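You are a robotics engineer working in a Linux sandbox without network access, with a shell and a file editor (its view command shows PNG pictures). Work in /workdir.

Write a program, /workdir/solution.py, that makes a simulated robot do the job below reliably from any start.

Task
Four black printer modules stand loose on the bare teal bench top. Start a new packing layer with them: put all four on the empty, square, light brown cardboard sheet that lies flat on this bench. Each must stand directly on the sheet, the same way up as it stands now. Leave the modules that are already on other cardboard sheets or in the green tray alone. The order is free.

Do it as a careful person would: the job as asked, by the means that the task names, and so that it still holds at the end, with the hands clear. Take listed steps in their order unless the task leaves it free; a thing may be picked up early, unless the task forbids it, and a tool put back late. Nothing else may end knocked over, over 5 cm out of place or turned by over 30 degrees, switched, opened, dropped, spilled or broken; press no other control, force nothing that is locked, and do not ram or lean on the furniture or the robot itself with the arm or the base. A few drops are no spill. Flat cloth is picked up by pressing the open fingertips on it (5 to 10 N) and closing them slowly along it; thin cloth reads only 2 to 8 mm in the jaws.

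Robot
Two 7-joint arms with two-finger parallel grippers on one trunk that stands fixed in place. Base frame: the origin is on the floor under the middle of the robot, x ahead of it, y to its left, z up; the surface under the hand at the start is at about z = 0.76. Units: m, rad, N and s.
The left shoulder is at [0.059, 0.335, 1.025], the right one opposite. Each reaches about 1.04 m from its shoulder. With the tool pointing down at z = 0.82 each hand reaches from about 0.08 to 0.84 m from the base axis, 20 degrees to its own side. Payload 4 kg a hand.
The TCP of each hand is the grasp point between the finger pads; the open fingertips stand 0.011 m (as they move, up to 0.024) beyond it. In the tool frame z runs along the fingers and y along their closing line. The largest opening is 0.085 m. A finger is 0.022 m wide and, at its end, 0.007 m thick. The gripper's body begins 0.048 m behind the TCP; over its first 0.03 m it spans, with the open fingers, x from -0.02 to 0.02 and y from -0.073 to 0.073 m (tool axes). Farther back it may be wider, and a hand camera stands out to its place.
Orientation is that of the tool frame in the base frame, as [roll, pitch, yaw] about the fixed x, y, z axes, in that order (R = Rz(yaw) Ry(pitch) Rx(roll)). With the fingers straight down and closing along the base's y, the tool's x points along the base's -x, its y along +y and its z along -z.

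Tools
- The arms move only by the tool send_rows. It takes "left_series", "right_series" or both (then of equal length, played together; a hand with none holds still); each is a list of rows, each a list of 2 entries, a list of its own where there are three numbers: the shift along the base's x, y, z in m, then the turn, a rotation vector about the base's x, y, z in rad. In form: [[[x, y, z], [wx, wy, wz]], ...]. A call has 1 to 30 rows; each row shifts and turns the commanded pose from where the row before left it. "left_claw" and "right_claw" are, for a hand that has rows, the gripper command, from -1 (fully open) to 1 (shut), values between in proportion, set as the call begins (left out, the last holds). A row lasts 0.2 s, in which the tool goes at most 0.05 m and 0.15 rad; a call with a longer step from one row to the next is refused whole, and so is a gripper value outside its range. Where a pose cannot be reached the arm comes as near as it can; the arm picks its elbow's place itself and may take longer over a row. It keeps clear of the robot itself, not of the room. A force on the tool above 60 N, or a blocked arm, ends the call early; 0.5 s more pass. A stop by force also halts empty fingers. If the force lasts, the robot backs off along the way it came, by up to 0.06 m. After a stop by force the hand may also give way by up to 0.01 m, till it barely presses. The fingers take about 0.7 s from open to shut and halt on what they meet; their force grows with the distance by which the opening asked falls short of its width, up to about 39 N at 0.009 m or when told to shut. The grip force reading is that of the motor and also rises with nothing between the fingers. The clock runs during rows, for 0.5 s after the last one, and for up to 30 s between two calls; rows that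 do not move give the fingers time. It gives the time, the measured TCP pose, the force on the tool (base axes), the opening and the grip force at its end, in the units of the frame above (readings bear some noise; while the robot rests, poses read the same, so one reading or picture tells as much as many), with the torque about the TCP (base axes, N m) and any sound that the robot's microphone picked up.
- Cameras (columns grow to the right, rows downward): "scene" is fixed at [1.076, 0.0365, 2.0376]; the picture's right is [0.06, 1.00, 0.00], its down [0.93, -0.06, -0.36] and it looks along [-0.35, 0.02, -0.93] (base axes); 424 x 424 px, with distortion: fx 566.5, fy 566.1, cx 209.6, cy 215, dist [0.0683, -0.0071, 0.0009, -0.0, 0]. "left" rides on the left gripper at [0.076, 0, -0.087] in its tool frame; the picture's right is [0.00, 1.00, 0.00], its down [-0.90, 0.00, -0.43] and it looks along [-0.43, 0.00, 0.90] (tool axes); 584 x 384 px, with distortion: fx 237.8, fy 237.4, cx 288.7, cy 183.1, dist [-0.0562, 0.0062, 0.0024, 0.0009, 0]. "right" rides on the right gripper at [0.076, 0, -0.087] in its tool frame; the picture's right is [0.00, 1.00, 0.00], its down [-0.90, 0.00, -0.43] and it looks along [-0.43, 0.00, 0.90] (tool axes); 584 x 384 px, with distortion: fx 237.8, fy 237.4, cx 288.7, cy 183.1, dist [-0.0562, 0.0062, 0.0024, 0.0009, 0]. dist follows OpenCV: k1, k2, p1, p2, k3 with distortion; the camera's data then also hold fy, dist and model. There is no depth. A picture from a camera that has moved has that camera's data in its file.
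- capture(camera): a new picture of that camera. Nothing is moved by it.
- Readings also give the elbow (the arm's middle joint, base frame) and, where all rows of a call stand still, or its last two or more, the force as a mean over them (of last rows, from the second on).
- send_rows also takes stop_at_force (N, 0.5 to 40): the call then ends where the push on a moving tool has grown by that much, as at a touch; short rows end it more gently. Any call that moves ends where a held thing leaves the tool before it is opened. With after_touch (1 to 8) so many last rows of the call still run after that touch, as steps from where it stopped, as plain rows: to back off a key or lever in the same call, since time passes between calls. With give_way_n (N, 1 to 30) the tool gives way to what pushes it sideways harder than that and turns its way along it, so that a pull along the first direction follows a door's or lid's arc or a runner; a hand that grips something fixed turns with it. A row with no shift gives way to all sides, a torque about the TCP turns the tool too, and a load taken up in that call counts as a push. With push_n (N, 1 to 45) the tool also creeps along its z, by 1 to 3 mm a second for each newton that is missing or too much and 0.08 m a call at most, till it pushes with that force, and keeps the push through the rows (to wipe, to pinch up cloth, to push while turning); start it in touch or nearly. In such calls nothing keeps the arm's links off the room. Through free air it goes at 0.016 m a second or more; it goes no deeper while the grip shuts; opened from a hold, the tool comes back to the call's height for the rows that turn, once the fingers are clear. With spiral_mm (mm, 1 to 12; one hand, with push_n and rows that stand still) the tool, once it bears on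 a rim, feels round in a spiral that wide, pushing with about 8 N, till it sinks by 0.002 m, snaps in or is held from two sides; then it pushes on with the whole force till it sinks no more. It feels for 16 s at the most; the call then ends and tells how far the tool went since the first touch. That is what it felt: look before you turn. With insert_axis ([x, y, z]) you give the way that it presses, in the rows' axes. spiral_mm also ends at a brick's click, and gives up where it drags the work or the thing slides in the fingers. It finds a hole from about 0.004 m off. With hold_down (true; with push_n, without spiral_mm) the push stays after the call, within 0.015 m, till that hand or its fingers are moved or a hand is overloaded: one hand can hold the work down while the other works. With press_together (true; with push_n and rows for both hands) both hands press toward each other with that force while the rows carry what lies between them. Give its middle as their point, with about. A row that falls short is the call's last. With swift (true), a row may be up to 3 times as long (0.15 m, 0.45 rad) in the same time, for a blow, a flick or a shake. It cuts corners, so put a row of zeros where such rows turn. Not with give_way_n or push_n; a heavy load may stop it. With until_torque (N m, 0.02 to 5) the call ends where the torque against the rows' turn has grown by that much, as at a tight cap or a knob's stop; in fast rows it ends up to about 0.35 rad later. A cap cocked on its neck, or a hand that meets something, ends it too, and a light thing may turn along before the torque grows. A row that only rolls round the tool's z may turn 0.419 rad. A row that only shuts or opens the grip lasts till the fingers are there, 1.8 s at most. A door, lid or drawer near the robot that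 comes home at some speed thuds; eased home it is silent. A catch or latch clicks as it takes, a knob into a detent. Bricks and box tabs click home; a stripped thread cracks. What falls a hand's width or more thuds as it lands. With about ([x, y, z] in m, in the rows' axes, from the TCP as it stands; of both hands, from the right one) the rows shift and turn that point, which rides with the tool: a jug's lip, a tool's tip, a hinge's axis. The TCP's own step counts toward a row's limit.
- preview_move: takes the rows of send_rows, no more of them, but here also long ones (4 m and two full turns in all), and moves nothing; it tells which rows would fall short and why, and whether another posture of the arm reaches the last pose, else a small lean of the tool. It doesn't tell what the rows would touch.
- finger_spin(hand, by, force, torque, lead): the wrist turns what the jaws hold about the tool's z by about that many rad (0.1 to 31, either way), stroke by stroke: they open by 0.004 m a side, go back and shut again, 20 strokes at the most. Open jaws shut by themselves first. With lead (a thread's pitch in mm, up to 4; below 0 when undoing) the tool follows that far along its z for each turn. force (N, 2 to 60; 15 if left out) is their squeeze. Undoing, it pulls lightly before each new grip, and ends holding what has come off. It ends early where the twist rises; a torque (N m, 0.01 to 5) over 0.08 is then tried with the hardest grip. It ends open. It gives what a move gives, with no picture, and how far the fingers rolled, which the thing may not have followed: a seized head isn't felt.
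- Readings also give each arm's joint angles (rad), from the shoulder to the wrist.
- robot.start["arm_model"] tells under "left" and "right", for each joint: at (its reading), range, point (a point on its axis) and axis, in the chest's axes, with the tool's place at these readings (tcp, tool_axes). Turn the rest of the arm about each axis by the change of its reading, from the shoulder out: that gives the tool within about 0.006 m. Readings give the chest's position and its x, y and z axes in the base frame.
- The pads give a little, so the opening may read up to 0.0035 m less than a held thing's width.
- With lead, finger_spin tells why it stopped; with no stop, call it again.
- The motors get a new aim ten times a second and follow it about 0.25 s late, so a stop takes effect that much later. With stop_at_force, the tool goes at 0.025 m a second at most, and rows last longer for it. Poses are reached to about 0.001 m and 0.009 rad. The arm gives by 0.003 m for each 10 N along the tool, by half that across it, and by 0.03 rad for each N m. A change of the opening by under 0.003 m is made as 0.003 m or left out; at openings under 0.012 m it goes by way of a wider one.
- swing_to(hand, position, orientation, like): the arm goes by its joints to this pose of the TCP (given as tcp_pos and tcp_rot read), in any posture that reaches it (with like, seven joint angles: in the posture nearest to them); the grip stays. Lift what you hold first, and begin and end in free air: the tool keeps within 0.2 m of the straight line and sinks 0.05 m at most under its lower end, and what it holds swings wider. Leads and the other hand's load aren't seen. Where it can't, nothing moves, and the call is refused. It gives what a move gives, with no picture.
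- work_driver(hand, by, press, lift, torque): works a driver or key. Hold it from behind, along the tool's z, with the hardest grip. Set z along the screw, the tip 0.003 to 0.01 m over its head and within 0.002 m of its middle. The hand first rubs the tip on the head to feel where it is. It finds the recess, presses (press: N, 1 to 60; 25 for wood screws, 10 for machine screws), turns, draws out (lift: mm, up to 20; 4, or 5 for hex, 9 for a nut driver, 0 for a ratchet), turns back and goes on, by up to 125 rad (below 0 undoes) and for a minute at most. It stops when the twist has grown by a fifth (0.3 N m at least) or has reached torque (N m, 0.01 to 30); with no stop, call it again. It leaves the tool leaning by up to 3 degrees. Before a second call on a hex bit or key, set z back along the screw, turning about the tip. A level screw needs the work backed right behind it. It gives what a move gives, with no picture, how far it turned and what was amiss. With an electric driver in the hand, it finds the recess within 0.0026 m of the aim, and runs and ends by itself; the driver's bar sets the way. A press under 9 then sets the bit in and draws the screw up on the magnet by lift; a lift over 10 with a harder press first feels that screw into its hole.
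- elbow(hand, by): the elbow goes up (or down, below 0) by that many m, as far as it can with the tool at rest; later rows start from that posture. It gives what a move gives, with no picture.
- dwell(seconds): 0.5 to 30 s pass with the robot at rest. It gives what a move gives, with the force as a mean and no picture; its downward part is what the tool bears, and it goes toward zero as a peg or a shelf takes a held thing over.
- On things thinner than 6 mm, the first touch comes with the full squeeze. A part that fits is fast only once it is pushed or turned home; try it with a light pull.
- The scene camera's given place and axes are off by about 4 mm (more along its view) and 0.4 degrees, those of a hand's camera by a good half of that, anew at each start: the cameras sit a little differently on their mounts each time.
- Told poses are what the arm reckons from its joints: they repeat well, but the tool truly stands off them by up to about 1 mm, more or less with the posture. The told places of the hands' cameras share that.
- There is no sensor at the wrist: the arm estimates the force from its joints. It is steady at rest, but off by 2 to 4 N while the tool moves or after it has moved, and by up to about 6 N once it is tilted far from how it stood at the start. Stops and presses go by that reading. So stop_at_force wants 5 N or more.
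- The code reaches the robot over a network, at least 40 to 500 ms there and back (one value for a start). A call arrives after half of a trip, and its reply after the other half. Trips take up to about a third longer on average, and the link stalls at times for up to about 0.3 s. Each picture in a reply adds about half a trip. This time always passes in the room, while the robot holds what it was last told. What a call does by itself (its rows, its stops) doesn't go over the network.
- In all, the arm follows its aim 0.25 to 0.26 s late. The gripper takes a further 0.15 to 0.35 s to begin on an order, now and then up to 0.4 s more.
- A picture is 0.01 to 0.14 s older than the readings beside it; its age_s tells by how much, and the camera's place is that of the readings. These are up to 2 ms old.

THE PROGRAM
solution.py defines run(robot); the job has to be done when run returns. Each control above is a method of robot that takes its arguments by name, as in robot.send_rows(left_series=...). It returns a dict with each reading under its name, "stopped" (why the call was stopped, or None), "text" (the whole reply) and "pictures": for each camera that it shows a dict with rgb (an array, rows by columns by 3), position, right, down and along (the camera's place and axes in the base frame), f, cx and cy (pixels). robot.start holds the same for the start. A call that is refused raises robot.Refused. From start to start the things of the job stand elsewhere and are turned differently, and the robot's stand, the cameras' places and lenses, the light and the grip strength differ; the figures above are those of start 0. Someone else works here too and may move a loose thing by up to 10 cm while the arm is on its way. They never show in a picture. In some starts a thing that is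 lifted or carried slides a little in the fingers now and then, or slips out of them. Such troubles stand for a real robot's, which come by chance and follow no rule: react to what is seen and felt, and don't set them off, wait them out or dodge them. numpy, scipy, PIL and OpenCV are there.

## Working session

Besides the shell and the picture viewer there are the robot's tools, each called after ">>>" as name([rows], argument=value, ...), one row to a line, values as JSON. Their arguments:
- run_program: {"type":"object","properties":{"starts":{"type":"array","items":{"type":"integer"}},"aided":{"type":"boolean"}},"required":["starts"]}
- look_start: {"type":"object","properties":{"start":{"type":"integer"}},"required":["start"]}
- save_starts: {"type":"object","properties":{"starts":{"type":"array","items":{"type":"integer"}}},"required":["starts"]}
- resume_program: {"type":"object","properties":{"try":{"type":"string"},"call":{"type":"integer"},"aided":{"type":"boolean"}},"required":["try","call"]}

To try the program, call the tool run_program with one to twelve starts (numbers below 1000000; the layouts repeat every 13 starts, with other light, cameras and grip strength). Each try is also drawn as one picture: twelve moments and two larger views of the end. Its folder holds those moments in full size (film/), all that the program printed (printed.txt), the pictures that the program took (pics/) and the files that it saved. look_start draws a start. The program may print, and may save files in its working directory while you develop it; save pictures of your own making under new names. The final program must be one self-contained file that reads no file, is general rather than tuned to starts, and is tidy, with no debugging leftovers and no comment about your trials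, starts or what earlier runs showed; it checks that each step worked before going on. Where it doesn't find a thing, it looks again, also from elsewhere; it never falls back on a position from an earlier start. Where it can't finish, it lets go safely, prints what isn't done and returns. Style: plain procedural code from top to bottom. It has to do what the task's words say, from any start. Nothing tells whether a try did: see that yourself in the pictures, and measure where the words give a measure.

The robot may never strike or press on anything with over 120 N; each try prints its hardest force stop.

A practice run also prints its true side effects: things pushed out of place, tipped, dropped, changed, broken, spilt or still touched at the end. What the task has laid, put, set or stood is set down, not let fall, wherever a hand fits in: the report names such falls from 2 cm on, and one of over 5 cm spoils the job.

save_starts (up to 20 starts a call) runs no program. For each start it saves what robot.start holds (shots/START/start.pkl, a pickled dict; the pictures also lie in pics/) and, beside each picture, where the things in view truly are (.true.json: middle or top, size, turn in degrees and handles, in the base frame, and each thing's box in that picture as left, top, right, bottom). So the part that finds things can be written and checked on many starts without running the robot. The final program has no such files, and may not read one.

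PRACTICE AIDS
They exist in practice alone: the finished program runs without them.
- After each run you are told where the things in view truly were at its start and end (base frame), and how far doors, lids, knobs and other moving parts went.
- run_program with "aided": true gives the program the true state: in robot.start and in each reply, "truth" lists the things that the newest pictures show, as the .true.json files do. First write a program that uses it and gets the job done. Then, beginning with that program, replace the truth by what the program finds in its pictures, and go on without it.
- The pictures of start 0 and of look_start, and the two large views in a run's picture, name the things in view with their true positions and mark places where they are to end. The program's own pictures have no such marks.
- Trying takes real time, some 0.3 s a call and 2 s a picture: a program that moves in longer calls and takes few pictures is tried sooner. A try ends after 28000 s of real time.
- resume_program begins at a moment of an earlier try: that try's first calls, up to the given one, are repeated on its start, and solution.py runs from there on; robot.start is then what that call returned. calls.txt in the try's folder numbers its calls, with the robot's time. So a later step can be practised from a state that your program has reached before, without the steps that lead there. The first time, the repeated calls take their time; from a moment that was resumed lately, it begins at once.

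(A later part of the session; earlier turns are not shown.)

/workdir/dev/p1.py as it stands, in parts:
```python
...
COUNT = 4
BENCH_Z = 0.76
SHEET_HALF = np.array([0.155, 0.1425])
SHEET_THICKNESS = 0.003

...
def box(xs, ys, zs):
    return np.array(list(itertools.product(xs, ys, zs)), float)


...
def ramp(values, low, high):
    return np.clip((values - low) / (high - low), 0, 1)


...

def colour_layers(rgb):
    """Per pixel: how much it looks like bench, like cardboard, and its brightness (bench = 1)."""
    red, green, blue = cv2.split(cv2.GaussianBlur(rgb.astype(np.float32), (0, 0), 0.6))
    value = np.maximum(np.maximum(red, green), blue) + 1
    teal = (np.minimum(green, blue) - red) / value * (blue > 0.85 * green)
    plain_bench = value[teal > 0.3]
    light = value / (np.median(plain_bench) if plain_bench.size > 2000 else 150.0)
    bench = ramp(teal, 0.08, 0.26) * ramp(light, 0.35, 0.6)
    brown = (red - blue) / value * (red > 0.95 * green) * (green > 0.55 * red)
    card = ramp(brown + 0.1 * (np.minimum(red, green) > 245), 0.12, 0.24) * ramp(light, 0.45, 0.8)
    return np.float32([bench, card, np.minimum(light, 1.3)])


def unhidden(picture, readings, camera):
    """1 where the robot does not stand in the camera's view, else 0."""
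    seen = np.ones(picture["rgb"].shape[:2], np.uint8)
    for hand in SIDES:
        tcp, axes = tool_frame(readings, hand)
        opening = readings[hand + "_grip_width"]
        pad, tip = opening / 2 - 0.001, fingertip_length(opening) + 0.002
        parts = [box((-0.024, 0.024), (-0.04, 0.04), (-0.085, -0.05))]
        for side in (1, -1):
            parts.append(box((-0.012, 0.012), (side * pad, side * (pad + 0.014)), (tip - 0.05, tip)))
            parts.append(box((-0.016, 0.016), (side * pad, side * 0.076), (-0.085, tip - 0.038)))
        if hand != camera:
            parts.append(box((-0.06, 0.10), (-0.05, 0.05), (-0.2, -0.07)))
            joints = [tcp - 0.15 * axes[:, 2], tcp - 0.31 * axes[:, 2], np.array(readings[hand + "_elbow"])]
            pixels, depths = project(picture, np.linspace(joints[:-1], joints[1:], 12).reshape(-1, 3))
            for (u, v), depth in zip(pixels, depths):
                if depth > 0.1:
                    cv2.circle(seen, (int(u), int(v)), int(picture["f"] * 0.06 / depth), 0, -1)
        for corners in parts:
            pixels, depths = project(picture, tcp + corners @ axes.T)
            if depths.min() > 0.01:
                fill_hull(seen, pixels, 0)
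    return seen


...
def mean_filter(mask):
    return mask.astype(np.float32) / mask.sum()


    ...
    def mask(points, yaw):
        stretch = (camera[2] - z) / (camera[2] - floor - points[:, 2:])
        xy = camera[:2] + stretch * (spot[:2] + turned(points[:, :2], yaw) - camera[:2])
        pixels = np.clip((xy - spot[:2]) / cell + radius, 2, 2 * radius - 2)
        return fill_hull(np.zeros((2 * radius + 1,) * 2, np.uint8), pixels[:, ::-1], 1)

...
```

View /workdir/dev/m1.png

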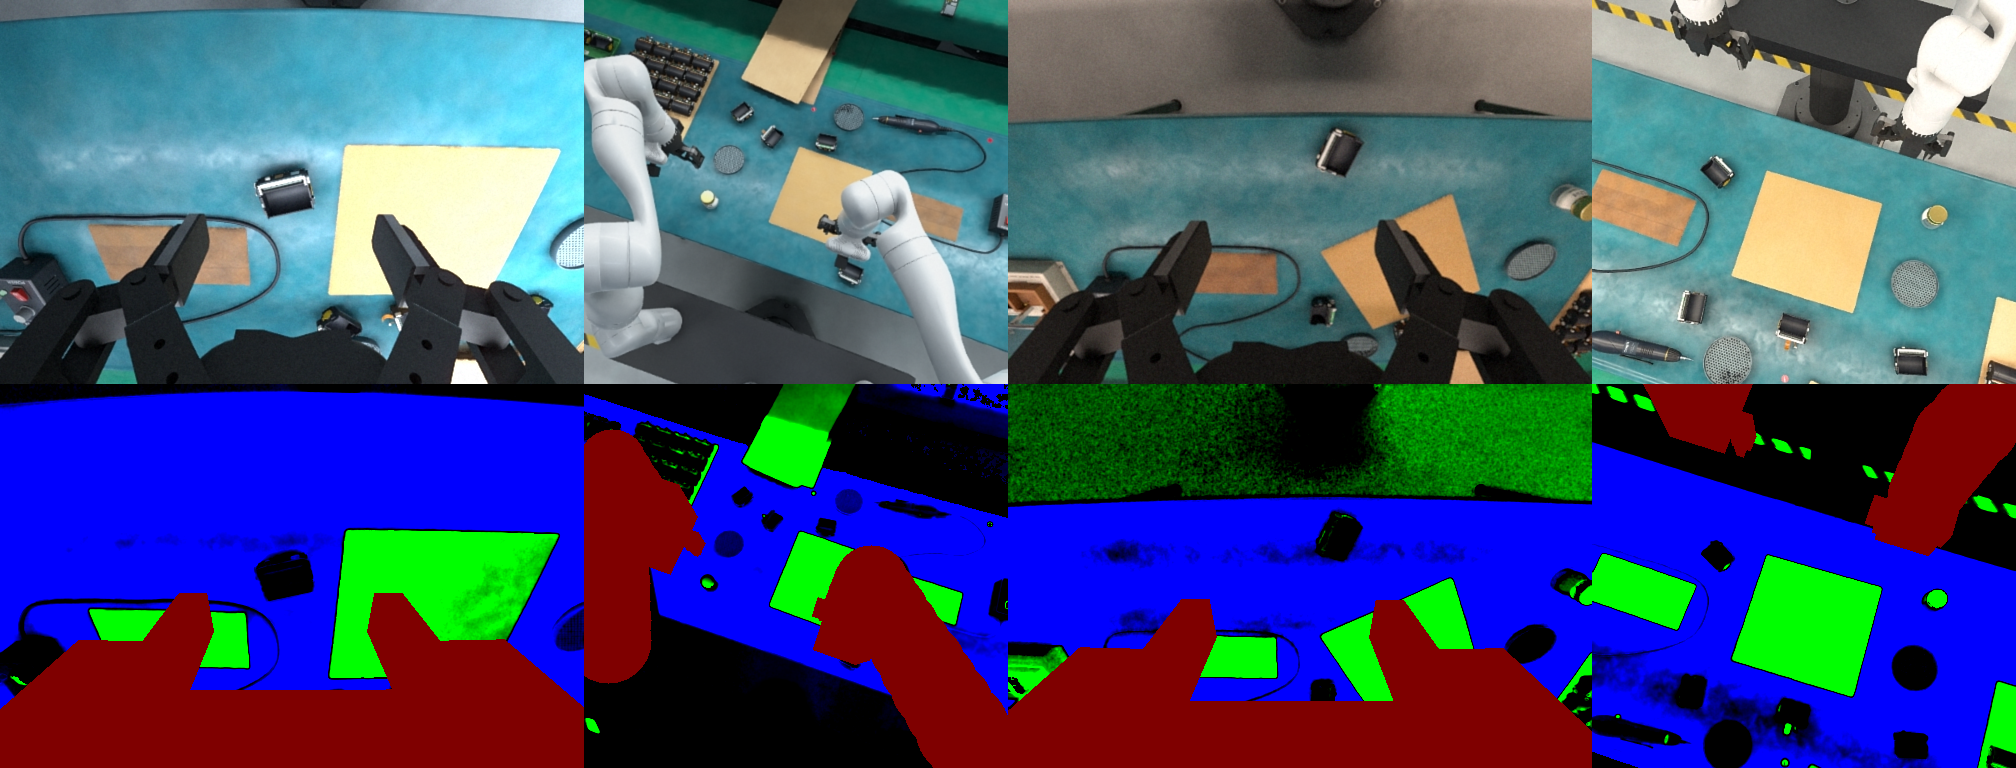

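```bash
cd /workdir; python3 - <<'E'
s=open('dev/p1.py').read()
a=s.index('def colour_layers'); b=s.index('def unhidden')
s=s[:a]+'''def tealness(rgb):
    red, green, blue = np.moveaxis(rgb, -1, 0)
    return (np.minimum(green, blue) - red) / (rgb.max(axis=-1) + 1) * (blue > 0.82 * green)


def colour_layers(rgb):
    """Per pixel: how much it looks like bench, like cardboard, and its brightness (bench = 1)."""
    rgb = cv2.GaussianBlur(rgb.astype(np.float32), (0, 0), 0.6)
    plain = rgb[(tealness(rgb) > 0.28) & (rgb[..., 1] > 60)]
    bench_colour = np.median(plain, axis=0) if len(plain) > 2000 else BENCH_COLOUR
    gains = BENCH_COLOUR / bench_colour
    clipped = rgb.max(axis=-1) > 247
    rgb = np.where(clipped[..., None], rgb * gains.mean(), rgb * gains)
    red, green, blue = np.moveaxis(rgb, -1, 0)
    light = rgb.max(axis=-1) / BENCH_COLOUR.max()
    bench = ramp(tealness(rgb), 0.08, 0.26) * ramp(light, 0.35, 0.6)
    brown = (red - blue) / (red + 1) * (red > 0.95 * green) * (green > 0.55 * red)
    card = ramp(brown + 0.12 * clipped, 0.14, 0.26) * ramp(light, 0.45, 0.8)
    return np.float32([bench, card, np.minimum(light, 1.3)])


'''+s[b:]
s=s.replace("BENCH_Z = 0.76\n","BENCH_Z = 0.76\nBENCH_COLOUR = np.array([68.0, 134.0, 149.0])\n")
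s=s.replace("return mask.astype(np.float32) / mask.sum()","return np.float32(mask / mask.sum())")
s=s.replace("box((-0.024, 0.024), (-0.04, 0.04), (-0.085, -0.05))","box((-0.024, 0.024), (-0.04, 0.04), (-0.085, -0.062))")
open('dev/p1.py','w').write(s)
E
python3 dev/t2.py
```

```text
0 sheet [-8. -5.] -1 |s X(0.37,0.02)/0.01/0.81 17/0/0.68/0.80 17/-1/0.60/0.79 16/-2/0.66/0.77 16/-2/0.65/0.76 X(1.03,-0.20)/0.14/0.47 |l X(0.35,0.16)/0.23/0.33 6/0/0.50/0.98 X(0.68,0.71)/0.03/0.86 X(0.77,0.68)/0.19/0.19 3/1/0.50/0.93 4/-3/0.66/0.97 |r X(0.35,-0.18)/0.26/0.34 1/1/0.65/0.82 X(0.72,-0.61)/0.06/0.80 2/-3/0.45/0.86 X(1.04,-0.16)/0.16/-0.03 X(1.04,-0.28)/0.16/-0.01 X(1.07,-0.33)/0.20/-0.01 X(1.12,0.00)/-0.01/0.78 0.6 1.2
1 sheet [-5. -4.] 0 |s X(0.38,-0.10)/0.01/0.72 9/1/0.59/0.74 X(0.70,0.81)/0.25/0.55 X(0.76,-0.61)/0.27/0.31 X(0.77,0.67)/0.29/0.39 X(0.77,0.67)/0.41/0.19 X(0.83,0.56)/0.19/0.70 X(0.84,0.63)/0.38/0.26 13/-1/0.58/0.83 10/0/0.55/0.70 11/0/0.56/0.79 X(0.90,0.58)/0.51/0.19 X(0.97,0.58)/0.48/0.20 X(1.05,0.58)/0.33/0.34 X(1.02,-0.20)/0.18/0.50 X(1.04,-0.31)/0.24/0.41 X(1.23,0.10)/0.14/0.41 |l X(0.35,0.13)/0.26/0.32 X(0.70,0.73)/0.11/0.35 8/1/0.32/0.86 6/-3/0.53/0.87 X(1.01,0.12)/0.28/-0.00 X(1.00,0.23)/0.13/0.00 X(1.01,0.33)/0.21/0.00 |r X(0.35,-0.19)/0.34/0.20 4/-1/0.54/0.82 X(0.71,-0.60)/0.09/0.74 10/0/0.63/0.62 X(1.03,-0.15)/0.24/-0.00 X(1.03,-0.37)/0.27/0.00 X(1.03,-0.27)/0.15/-0.00 X(1.07,-0.54)/0.09/0.77 X(1.05,-0.45)/-0.01/0.55 X(1.09,-0.03)/-0.01/0.87 0.5 2.0
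2 sheet [-0. -1.] -1 |s X(0.37,0.01)/0.01/0.79 X(0.37,0.04)/0.01/0.73 6/176/0.32/0.21 4/-5/0.29/0.75 2/0/0.43/0.83 1/-1/0.64/0.75 |l X(0.34,0.13)/0.25/0.28 X(0.76,0.68)/0.21/0.23 7/1/0.55/0.86 4/0/0.51/0.95 |r X(0.37,-0.17)/0.14/0.61 2/1/0.62/0.76 5/0/0.57/0.85 X(0.96,-0.33)/0.26/0.00 X(0.92,-0.13)/-0.02/0.57 X(0.98,-0.41)/0.01/0.69 0.6 1.0
3 sheet [ 1. -3.] 1 |s X(0.44,0.13)/0.01/0.81 X(0.44,0.16)/0.02/0.85 1/2/0.49/0.80 X(0.76,0.80)/0.32/0.39 X(0.82,-0.55)/0.32/0.34 X(0.83,0.72)/0.45/0.17 2/-7/0.48/0.58 X(0.90,0.64)/0.44/0.13 4/-4/0.48/0.70 5/-5/0.21/0.74 X(1.08,-0.14)/0.15/0.43 X(1.11,-0.25)/0.24/0.30 |l X(0.42,0.25)/0.15/0.59 X(0.50,-0.02)/0.15/0.50 X(0.72,0.80)/0.11/0.66 5/2/0.62/0.93 4/2/0.45/0.80 X(1.05,0.25)/0.25/0.00 X(1.05,0.44)/0.26/-0.00 X(1.05,0.59)/0.01/0.79 X(1.08,0.52)/-0.01/0.79 X(1.08,0.16)/-0.01/0.77 |r X(0.40,-0.11)/0.37/0.10 3/3/0.66/0.76 X(0.76,-0.57)/0.15/0.64 9/1/0.62/0.89 X(0.90,0.41)/0.25/0.13 X(1.03,-0.23)/0.25/0.00 X(1.03,-0.05)/0.16/-0.00 X(1.05,-0.37)/0.16/0.37 X(1.06,-0.31)/-0.02/0.59 0.6 1.9
4 sheet [-4. -4.] -1 |s X(0.38,0.09)/0.01/0.79 6/9/0.35/0.70 X(0.77,-0.60)/0.29/0.36 7/-1/0.61/0.73 13/2/0.53/0.73 10/-1/0.41/0.77 X(1.04,-0.20)/0.24/0.32 X(1.05,-0.30)/0.25/0.25 |l X(0.68,0.73)/0.12/0.71 17/-4/0.18/1.02 2/0/0.67/0.97 1/179/0.37/0.21 X(0.96,0.43)/0.03/0.73 X(1.00,0.25)/0.19/0.00 |r 1/-1/0.59/0.81 X(0.73,-0.63)/0.16/0.59 1/5/0.52/0.87 X(1.01,-0.30)/0.24/-0.04 X(1.02,-0.13)/0.11/0.04 0.6 1.1
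5 sheet [-3.  2.] 1 |s X(0.37,0.02)/0.01/0.64 6/4/0.53/0.76 X(0.77,-0.60)/0.25/0.48 X(0.74,0.69)/0.10/0.77 X(0.84,0.61)/0.45/0.13 X(0.84,0.65)/0.36/0.35 7/-1/0.56/0.82 4/0/0.42/0.76 7/0/0.44/0.72 X(0.91,0.60)/0.46/0.23 X(0.98,0.60)/0.46/0.27 X(1.04,0.60)/0.44/0.30 X(1.03,-0.20)/0.19/0.41 X(1.04,-0.30)/0.25/0.28 |l X(0.37,0.15)/0.15/0.65 X(0.68,0.75)/0.17/0.27 X(0.74,0.67)/0.07/0.72 2/1/0.28/0.85 8/-4/0.55/0.94 X(0.98,0.23)/0.07/1.00 X(1.02,0.35)/0.08/0.78 X(1.00,-0.00)/0.35/0.24 X(1.08,0.10)/0.25/-0.00 X(1.10,0.38)/-0.02/1.05 X(1.14,-0.01)/0.08/0.78 X(1.12,0.49)/0.14/0.75 X(1.12,0.41)/0.02/0.83 |r X(0.38,-0.12)/0.14/0.62 3/-3/0.55/0.80 X(0.74,-0.62)/0.22/0.34 X(0.81,0.34)/0.13/0.83 9/1/0.53/0.74 X(1.00,-0.00)/0.13/0.39 X(1.04,-0.16)/0.13/0.06 X(1.04,-0.29)/0.19/0.00 X(1.07,0.08)/0.07/0.83 X(1.10,0.01)/0.03/0.77 0.5 2.2
6 sheet [-2.  1.] 0 |s X(0.38,0.13)/0.01/0.72 7/-3/0.40/0.78 6/0/0.55/0.62 X(0.77,-0.54)/0.26/0.55 X(0.89,0.64)/0.34/0.35 2/-1/0.37/0.80 3/2/0.41/0.79 X(0.95,0.62)/0.20/0.60 X(1.04,0.65)/0.40/0.26 X(1.05,-0.12)/0.20/0.38 X(1.05,-0.23)/0.23/0.37 X(1.23,0.14)/0.22/0.35 X(1.24,0.47)/0.10/0.66 |l X(0.35,0.22)/0.24/0.09 2/3/0.34/0.89 4/10/0.37/0.77 X(0.67,0.80)/0.08/0.73 5/-6/0.56/0.83 5/-3/0.51/0.87 X(1.01,0.27)/0.06/0.47 X(1.03,0.42)/0.19/0.00 X(1.02,0.16)/0.03/0.72 X(1.10,0.09)/0.00/0.78 X(1.10,0.54)/0.00/0.89 |r 2/-2/0.57/0.78 4/-5/0.43/0.60 X(0.72,-0.56)/0.14/0.65 X(0.92,0.03)/0.01/0.53 X(0.98,-0.25)/0.26/0.00 X(0.98,-0.09)/0.25/-0.00 X(1.00,-0.33)/-0.03/0.66 0.6 1.8
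7 sheet [ 1. -4.] 0 |s X(0.43,0.09)/0.06/0.93 4/-1/0.66/0.73 X(0.82,-0.56)/0.25/0.46 X(0.87,-0.55)/0.14/0.75 10/4/0.49/0.75 11/-2/0.42/0.75 10/-1/0.51/0.80 X(1.11,-0.26)/0.21/0.12 X(1.12,-0.17)/0.10/0.39 |l X(0.40,0.20)/0.27/0.35 6/-1/0.56/0.69 X(0.76,0.80)/0.14/0.46 14/2/0.35/0.15 13/97/0.19/-0.00 X(0.96,0.32)/0.27/-0.00 X(0.98,0.40)/-0.01/0.60 |r X(0.40,-0.14)/0.39/0.11 1/0/0.63/0.85 18/-4/0.37/0.62 X(0.98,-0.28)/0.28/0.01 X(0.99,-0.11)/0.17/-0.00 X(1.01,-0.36)/-0.00/0.69 0.6 1.3
8 sheet [-1. -3.] -1 |s X(0.35,0.10)/0.25/0.12 X(0.75,0.66)/0.20/0.71 X(0.82,0.57)/0.20/0.73 X(0.82,0.62)/0.16/0.62 14/1/0.63/0.80 X(0.83,-0.62)/0.17/0.62 15/-0/0.56/0.77 14/-2/0.59/0.82 X(0.88,0.55)/0.19/0.57 X(0.95,0.55)/0.18/0.71 X(1.05,-0.20)/0.17/0.45 X(1.06,-0.31)/0.22/0.33 |l X(0.37,0.17)/0.15/0.58 X(0.68,0.74)/0.16/0.28 X(0.73,0.65)/0.00/0.90 6/0/0.50/1.03 6/0/0.56/0.91 X(0.97,0.01)/0.21/0.59 X(0.99,0.33)/0.23/0.00 X(0.96,0.12)/0.00/0.65 |r X(0.35,-0.13)/0.26/0.30 3/-1/0.62/0.78 X(0.73,-0.62)/0.04/0.79 7/1/0.50/0.73 X(0.99,-0.32)/0.26/0.00 X(0.99,-0.13)/0.18/-0.00 X(1.04,-0.38)/0.23/-0.03 0.5 1.6
9 sheet [ 0. -2.] -1 |s X(0.32,0.02)/0.02/0.58 X(0.72,-0.63)/0.17/0.50 X(0.79,-0.59)/0.17/0.65 9/-3/0.54/0.70 11/1/0.49/0.69 X(0.84,0.56)/0.17/0.56 9/2/0.49/0.72 X(0.91,0.56)/0.18/0.61 X(1.00,0.59)/0.28/0.24 X(1.00,0.70)/0.16/0.31 X(1.00,0.80)/0.16/0.35 X(1.01,-0.29)/0.21/0.28 X(1.01,-0.20)/0.20/0.43 X(1.18,-0.14)/0.15/0.39 X(1.24,-0.24)/0.05/0.01 X(1.24,-0.00)/0.07/0.01 X(1.25,0.11)/0.21/0.19 X(1.23,0.41)/0.01/0.57 |l X(0.63,0.76)/0.20/0.70 X(0.63,0.81)/0.14/0.76 X(0.69,0.67)/0.04/0.86 1/0/0.43/0.91 1/3/0.58/0.88 X(0.90,0.56)/0.10/0.82 X(0.94,0.27)/0.06/1.00 X(0.95,0.37)/0.09/0.98 X(1.00,0.59)/0.30/0.15 X(1.07,0.26)/0.26/-0.01 X(1.07,0.49)/0.27/-0.00 X(1.10,0.10)/0.24/0.78 X(1.09,0.19)/-0.01/1.05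 X(1.12,0.16)/0.10/0.92 X(1.11,0.59)/0.00/0.74 |r X(0.32,-0.06)/0.15/0.78 2/-1/0.60/0.73 X(0.70,-0.62)/0.33/0.17 X(0.80,0.52)/0.05/0.47 11/2/0.61/0.59 X(0.98,-0.16)/0.20/0.00 X(0.99,-0.30)/0.10/0.22 X(0.96,0.01)/0.11/0.67 X(1.00,0.15)/0.14/0.87 X(1.04,0.09)/0.02/0.93 0.6 2.5
10 sheet [-4. -3.] -1 |s X(0.37,0.03)/0.01/0.75 10/1/0.63/0.70 X(0.74,-0.52)/0.10/0.41 10/-1/0.36/0.79 X(0.85,0.61)/0.12/0.69 13/-1/0.28/0.80 9/-3/0.29/0.73 X(1.04,-0.15)/0.25/0.32 X(1.05,-0.25)/0.25/0.26 |l X(0.35,0.17)/0.34/0.20 13/-35/0.31/0.41 X(0.68,0.78)/0.02/0.86 X(0.77,0.73)/0.28/0.08 3/-2/0.48/0.88 4/-1/0.59/0.90 X(0.98,0.27)/-0.01/0.90 X(1.02,0.37)/0.02/0.71 X(1.00,0.05)/0.32/0.23 X(1.07,0.14)/0.25/-0.00 X(1.09,0.51)/0.08/0.71 X(1.11,0.45)/0.02/0.96 |r X(0.35,-0.09)/0.24/0.07 6/-3/0.46/0.82 X(0.72,-0.57)/0.04/0.82 12/-1/0.28/0.64 11/1/0.48/0.79 X(0.98,0.03)/0.15/0.50 X(1.03,-0.11)/0.15/0.01 X(1.03,-0.24)/0.18/-0.00 X(1.05,-0.39)/0.11/0.56 X(1.09,0.12)/0.03/0.73 0.6 1.8
11 sheet [-6.  3.] 0 |s X(0.38,0.08)/0.01/0.69 8/1/0.65/0.69 X(0.83,0.65)/0.46/0.11 10/1/0.60/0.83 X(0.88,0.62)/0.11/0.57 11/2/0.35/0.81 9/-1/0.39/0.76 X(1.02,-0.12)/0.18/0.44 X(1.04,-0.23)/0.22/0.30 |l X(0.35,0.18)/0.28/0.21 7/2/0.47/0.66 X(0.69,0.81)/0.12/0.50 X(0.73,0.68)/0.00/1.01 5/-2/0.42/0.82 9/1/0.55/0.66 X(0.93,0.04)/0.01/0.54 X(0.94,0.15)/0.14/0.59 X(0.95,0.23)/-0.00/0.44 X(0.99,0.36)/0.26/-0.00 X(1.01,0.44)/0.01/0.77 |r X(0.35,-0.05)/0.22/0.03 2/-1/0.58/0.87 X(0.71,-0.55)/0.08/0.73 X(0.88,0.59)/0.04/0.39 6/-2/0.63/0.83 X(1.04,-0.24)/0.20/-0.00 X(1.04,0.01)/0.07/0.54 X(1.12,0.17)/0.16/0.58 X(1.11,-0.42)/0.13/0.73 X(1.12,0.09)/0.00/0.74 X(1.14,-0.36)/0.09/0.81 0.5 1.8
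12 sheet [-2.  4.] 0 |s X(0.38,-0.04)/0.02/0.66 9/0/0.46/0.68 X(0.69,0.77)/0.22/0.59 X(0.77,-0.59)/0.28/0.39 X(0.77,0.74)/0.32/0.25 X(0.83,0.61)/0.25/0.51 X(0.84,0.66)/0.33/0.28 X(0.88,0.75)/0.16/0.26 6/-1/0.54/0.61 7/-2/0.50/0.66 X(0.91,0.61)/0.43/0.24 9/-0/0.47/0.82 X(0.95,0.66)/0.10/0.31 X(0.97,0.61)/0.43/0.25 X(1.03,-0.18)/0.15/0.56 X(1.04,0.61)/0.50/0.25 X(1.04,0.61)/0.50/0.25 X(1.04,-0.29)/0.18/0.62 |l X(0.37,0.13)/0.14/0.64 X(0.68,0.73)/0.15/0.66 X(0.74,0.63)/0.07/0.41 5/-3/0.48/0.80 3/2/0.45/0.80 X(0.98,0.22)/0.06/0.98 X(1.00,0.35)/0.08/0.93 X(1.01,-0.01)/0.20/0.23 X(1.11,0.09)/0.25/0.00 X(1.11,0.33)/0.22/-0.00 X(1.14,-0.08)/0.21/0.45 X(1.14,0.51)/0.01/0.65 X(1.15,0.01)/0.01/0.58 X(1.15,0.43)/0.01/0.62 |r X(0.35,-0.10)/0.23/0.04 3/0/0.59/0.87 9/7/0.36/0.07 10/0/0.53/0.78 X(0.95,-0.24)/0.35/0.00 X(0.94,-0.38)/0.15/0.47 0.5 2.1
13 sheet [-4. -1.] 0 |s X(0.37,0.05)/0.02/0.78 6/0/0.56/0.53 X(0.77,-0.59)/0.13/0.85 X(0.75,0.67)/0.16/0.74 X(0.82,-0.60)/0.26/0.40 X(0.81,0.57)/0.18/0.68 6/-0/0.41/0.75 6/-1/0.61/0.77 7/-2/0.53/0.60 X(0.88,0.59)/0.25/0.39 X(0.98,0.56)/0.21/0.78 X(1.04,-0.20)/0.16/0.46 X(1.05,-0.29)/0.21/0.37 X(1.26,-0.55)/0.11/0.24 X(1.23,-0.42)/0.00/0.32 X(1.23,-0.19)/0.01/0.32 X(1.23,-0.14)/0.01/0.33 X(1.23,-0.04)/0.01/0.32 X(1.23,0.12)/0.01/0.71 |l X(0.36,0.12)/0.23/0.32 1/0/0.48/0.96 X(0.73,0.66)/0.07/0.74 15/-2/0.51/0.84 4/-0/0.51/0.86 X(0.97,0.29)/0.24/-0.00 X(0.98,0.11)/0.28/-0.00 X(0.99,0.37)/0.02/0.58 |r 4/3/0.67/0.68 X(0.74,-0.61)/0.30/0.09 7/174/0.41/0.03 X(0.94,-0.24)/0.30/-0.00 X(0.96,-0.01)/0.03/0.72 0.5 1.8
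14 sheet [-1. -4.] 1 |s X(0.38,-0.04)/0.01/0.70 6/-1/0.57/0.76 X(0.70,0.81)/0.13/0.80 X(0.77,-0.60)/0.27/0.42 X(0.78,0.68)/0.42/0.27 X(0.78,0.68)/0.43/0.26 X(0.85,0.65)/0.35/0.33 X(0.83,0.57)/0.18/0.72 3/0/0.30/0.87 5/-3/0.17/0.79 5/-1/0.15/0.84 X(0.91,0.59)/0.40/0.26 X(0.99,0.58)/0.31/0.42 X(1.05,-0.19)/0.25/0.29 X(1.06,-0.30)/0.23/0.28 |l X(0.76,0.66)/0.18/0.38 8/1/0.46/0.85 6/-2/0.55/0.93 X(1.00,0.10)/0.17/-0.00 X(1.00,0.25)/0.15/-0.01 X(1.02,0.33)/0.04/0.55 |r X(0.35,-0.20)/0.36/0.19 2/-1/0.58/0.81 X(0.71,-0.61)/0.10/0.70 7/3/0.59/0.79 X(1.04,-0.14)/0.23/-0.00 X(1.04,-0.27)/0.14/-0.00 X(1.05,-0.37)/0.26/0.00 X(1.08,-0.45)/-0.03/0.67 X(1.09,-0.03)/-0.00/0.96 0.6 1.7
15 sheet [-12.  -5.] -1 |s X(0.36,-0.01)/0.01/0.74 18/4/0.44/0.21 16/-3/0.51/0.72 17/-3/0.32/0.79 16/1/0.48/0.75 X(1.00,-0.17)/0.15/0.34 |l X(0.35,0.19)/0.32/0.18 14/-126/0.24/0.25 X(0.68,0.73)/0.09/0.79 X(0.68,0.78)/0.07/0.82 X(0.74,0.64)/0.09/0.47 X(0.77,-0.12)/0.11/0.52 0/1/0.38/0.81 1/-2/0.63/0.91 X(1.00,0.31)/0.05/1.02 X(1.14,0.12)/0.25/-0.01 X(1.14,0.37)/0.27/0.01 X(1.17,0.56)/0.14/0.46 X(1.23,0.47)/0.18/0.05 |r X(0.35,-0.19)/0.26/0.33 2/1/0.61/0.76 7/1/0.56/0.78 X(0.92,-0.03)/0.02/0.66 X(0.98,-0.37)/0.00/0.68 X(1.02,-0.15)/0.18/-0.00 X(1.03,-0.51)/0.04/0.69 X(1.03,-0.42)/0.01/0.52 0.6 1.6
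16 sheet [-3.  1.] 1 |s X(0.43,0.04)/0.01/0.87 6/2/0.59/0.77 X(0.74,0.81)/0.37/0.42 X(0.82,0.77)/0.28/0.46 X(0.82,-0.55)/0.28/0.55 X(0.87,0.67)/0.15/0.67 9/-2/0.17/0.70 1/-2/0.21/0.72 X(0.94,0.77)/0.20/0.49 X(0.95,0.65)/0.31/0.35 X(1.00,0.76)/0.15/0.42 6/-2/0.43/0.77 X(1.00,0.70)/0.17/0.44 X(1.03,0.61)/0.22/0.56 X(1.09,0.76)/0.18/0.52 X(1.08,0.65)/0.29/0.36 X(1.10,-0.14)/0.24/0.28 X(1.10,-0.24)/0.24/0.28 |l X(0.41,0.26)/0.15/0.51 X(0.51,-0.03)/0.01/0.73 X(0.75,0.81)/0.29/0.16 15/-1/0.40/0.70 X(0.93,0.17)/0.07/0.72 29/2/0.27/0.09 X(0.99,0.26)/0.26/-0.00 X(1.00,0.56)/0.14/0.45 X(1.00,0.50)/0.01/0.67 |r 3/1/0.58/0.85 X(0.76,-0.72)/0.20/0.45 X(0.87,0.61)/0.06/0.39 10/3/0.61/0.85 X(1.05,-0.28)/0.26/0.00 X(1.05,-0.06)/0.15/-0.00 X(1.09,0.06)/0.01/0.70 X(1.09,-0.44)/0.13/0.55 X(1.07,0.13)/0.12/0.50 X(1.10,-0.38)/0.02/0.51 0.5 2.1
17 sheet [ 0. -4.] -1 |s X(0.37,0.07)/0.02/0.73 13/-2/0.41/0.73 X(0.76,0.66)/0.18/0.79 15/3/0.44/0.75 X(0.83,-0.61)/0.18/0.67 X(0.82,0.57)/0.19/0.73 10/-1/0.69/0.73 10/-0/0.56/0.80 X(0.91,0.58)/0.30/0.24 X(0.95,0.56)/0.18/0.61 X(1.05,0.56)/0.25/0.54 X(1.05,-0.21)/0.18/0.45 X(1.06,-0.30)/0.24/0.38 |l X(0.35,0.19)/0.25/0.14 3/-4/0.27/0.99 X(0.67,0.81)/0.15/0.69 X(0.67,0.73)/0.14/0.68 X(0.73,0.67)/0.10/0.76 10/3/0.65/0.89 7/3/0.53/0.93 X(0.98,0.25)/0.05/1.02 X(0.99,0.34)/0.06/0.98 X(1.00,0.00)/0.20/0.40 X(1.08,0.43)/-0.01/0.74 X(1.11,0.14)/0.21/-0.01 X(1.15,0.60)/0.15/0.37 X(1.16,0.51)/0.00/0.62 X(1.25,0.01)/0.17/0.07 |r 3/-2/0.60/0.78 X(0.73,-0.62)/0.08/0.60 7/4/0.49/0.83 X(1.03,-0.16)/0.10/0.38 X(1.03,-0.29)/0.19/0.00 X(1.08,-0.45)/0.11/0.61 X(1.08,0.08)/0.01/0.85 X(1.10,0.00)/-0.03/0.77 0.5 2.1
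18 sheet [-3.  2.] 1 |s X(0.37,-0.02)/0.02/0.75 X(0.37,0.05)/0.02/0.76 8/3/0.59/0.76 11/-1/0.66/0.83 6/0/0.52/0.75 7/0/0.50/0.73 X(0.90,0.58)/0.19/0.54 X(0.97,0.61)/0.18/0.47 X(1.04,0.58)/0.38/0.26 X(1.03,-0.19)/0.24/0.46 X(1.04,-0.31)/0.24/0.39 |l X(0.37,0.12)/0.02/0.77 X(0.76,0.67)/0.20/0.23 7/-2/0.57/0.91 X(1.01,0.27)/0.14/0.00 X(1.02,0.11)/0.14/-0.00 X(1.02,0.33)/0.15/0.11 |r X(0.37,-0.14)/0.02/0.84 1/-2/0.54/0.85 X(0.75,-0.62)/0.37/0.21 9/174/0.35/0.11 X(0.94,-0.25)/0.29/-0.09 0.5 1.3
19 sheet [ 6. -3.] 0 |s X(0.39,0.07)/0.04/0.71 14/-4/0.44/0.77 13/0/0.55/0.72 X(0.78,-0.56)/0.26/0.51 X(0.84,-0.56)/0.19/0.64 9/0/0.32/0.83 12/2/0.35/0.84 X(1.07,-0.16)/0.23/0.37 X(1.07,-0.25)/0.25/0.35 |l X(0.35,0.19)/0.37/0.18 21/38/0.05/0.65 4/-2/0.25/1.02 X(0.70,0.80)/0.24/0.25 13/176/0.45/0.12 9/-4/0.55/0.94 X(0.97,0.35)/0.26/0.00 X(0.99,0.43)/0.01/0.57 |r 2/-1/0.56/0.77 6/1/0.61/0.87 X(0.74,-0.56)/0.37/0.25 X(0.92,-0.21)/0.26/0.07 X(0.92,-0.07)/0.25/0.07 0.5 1.3
```

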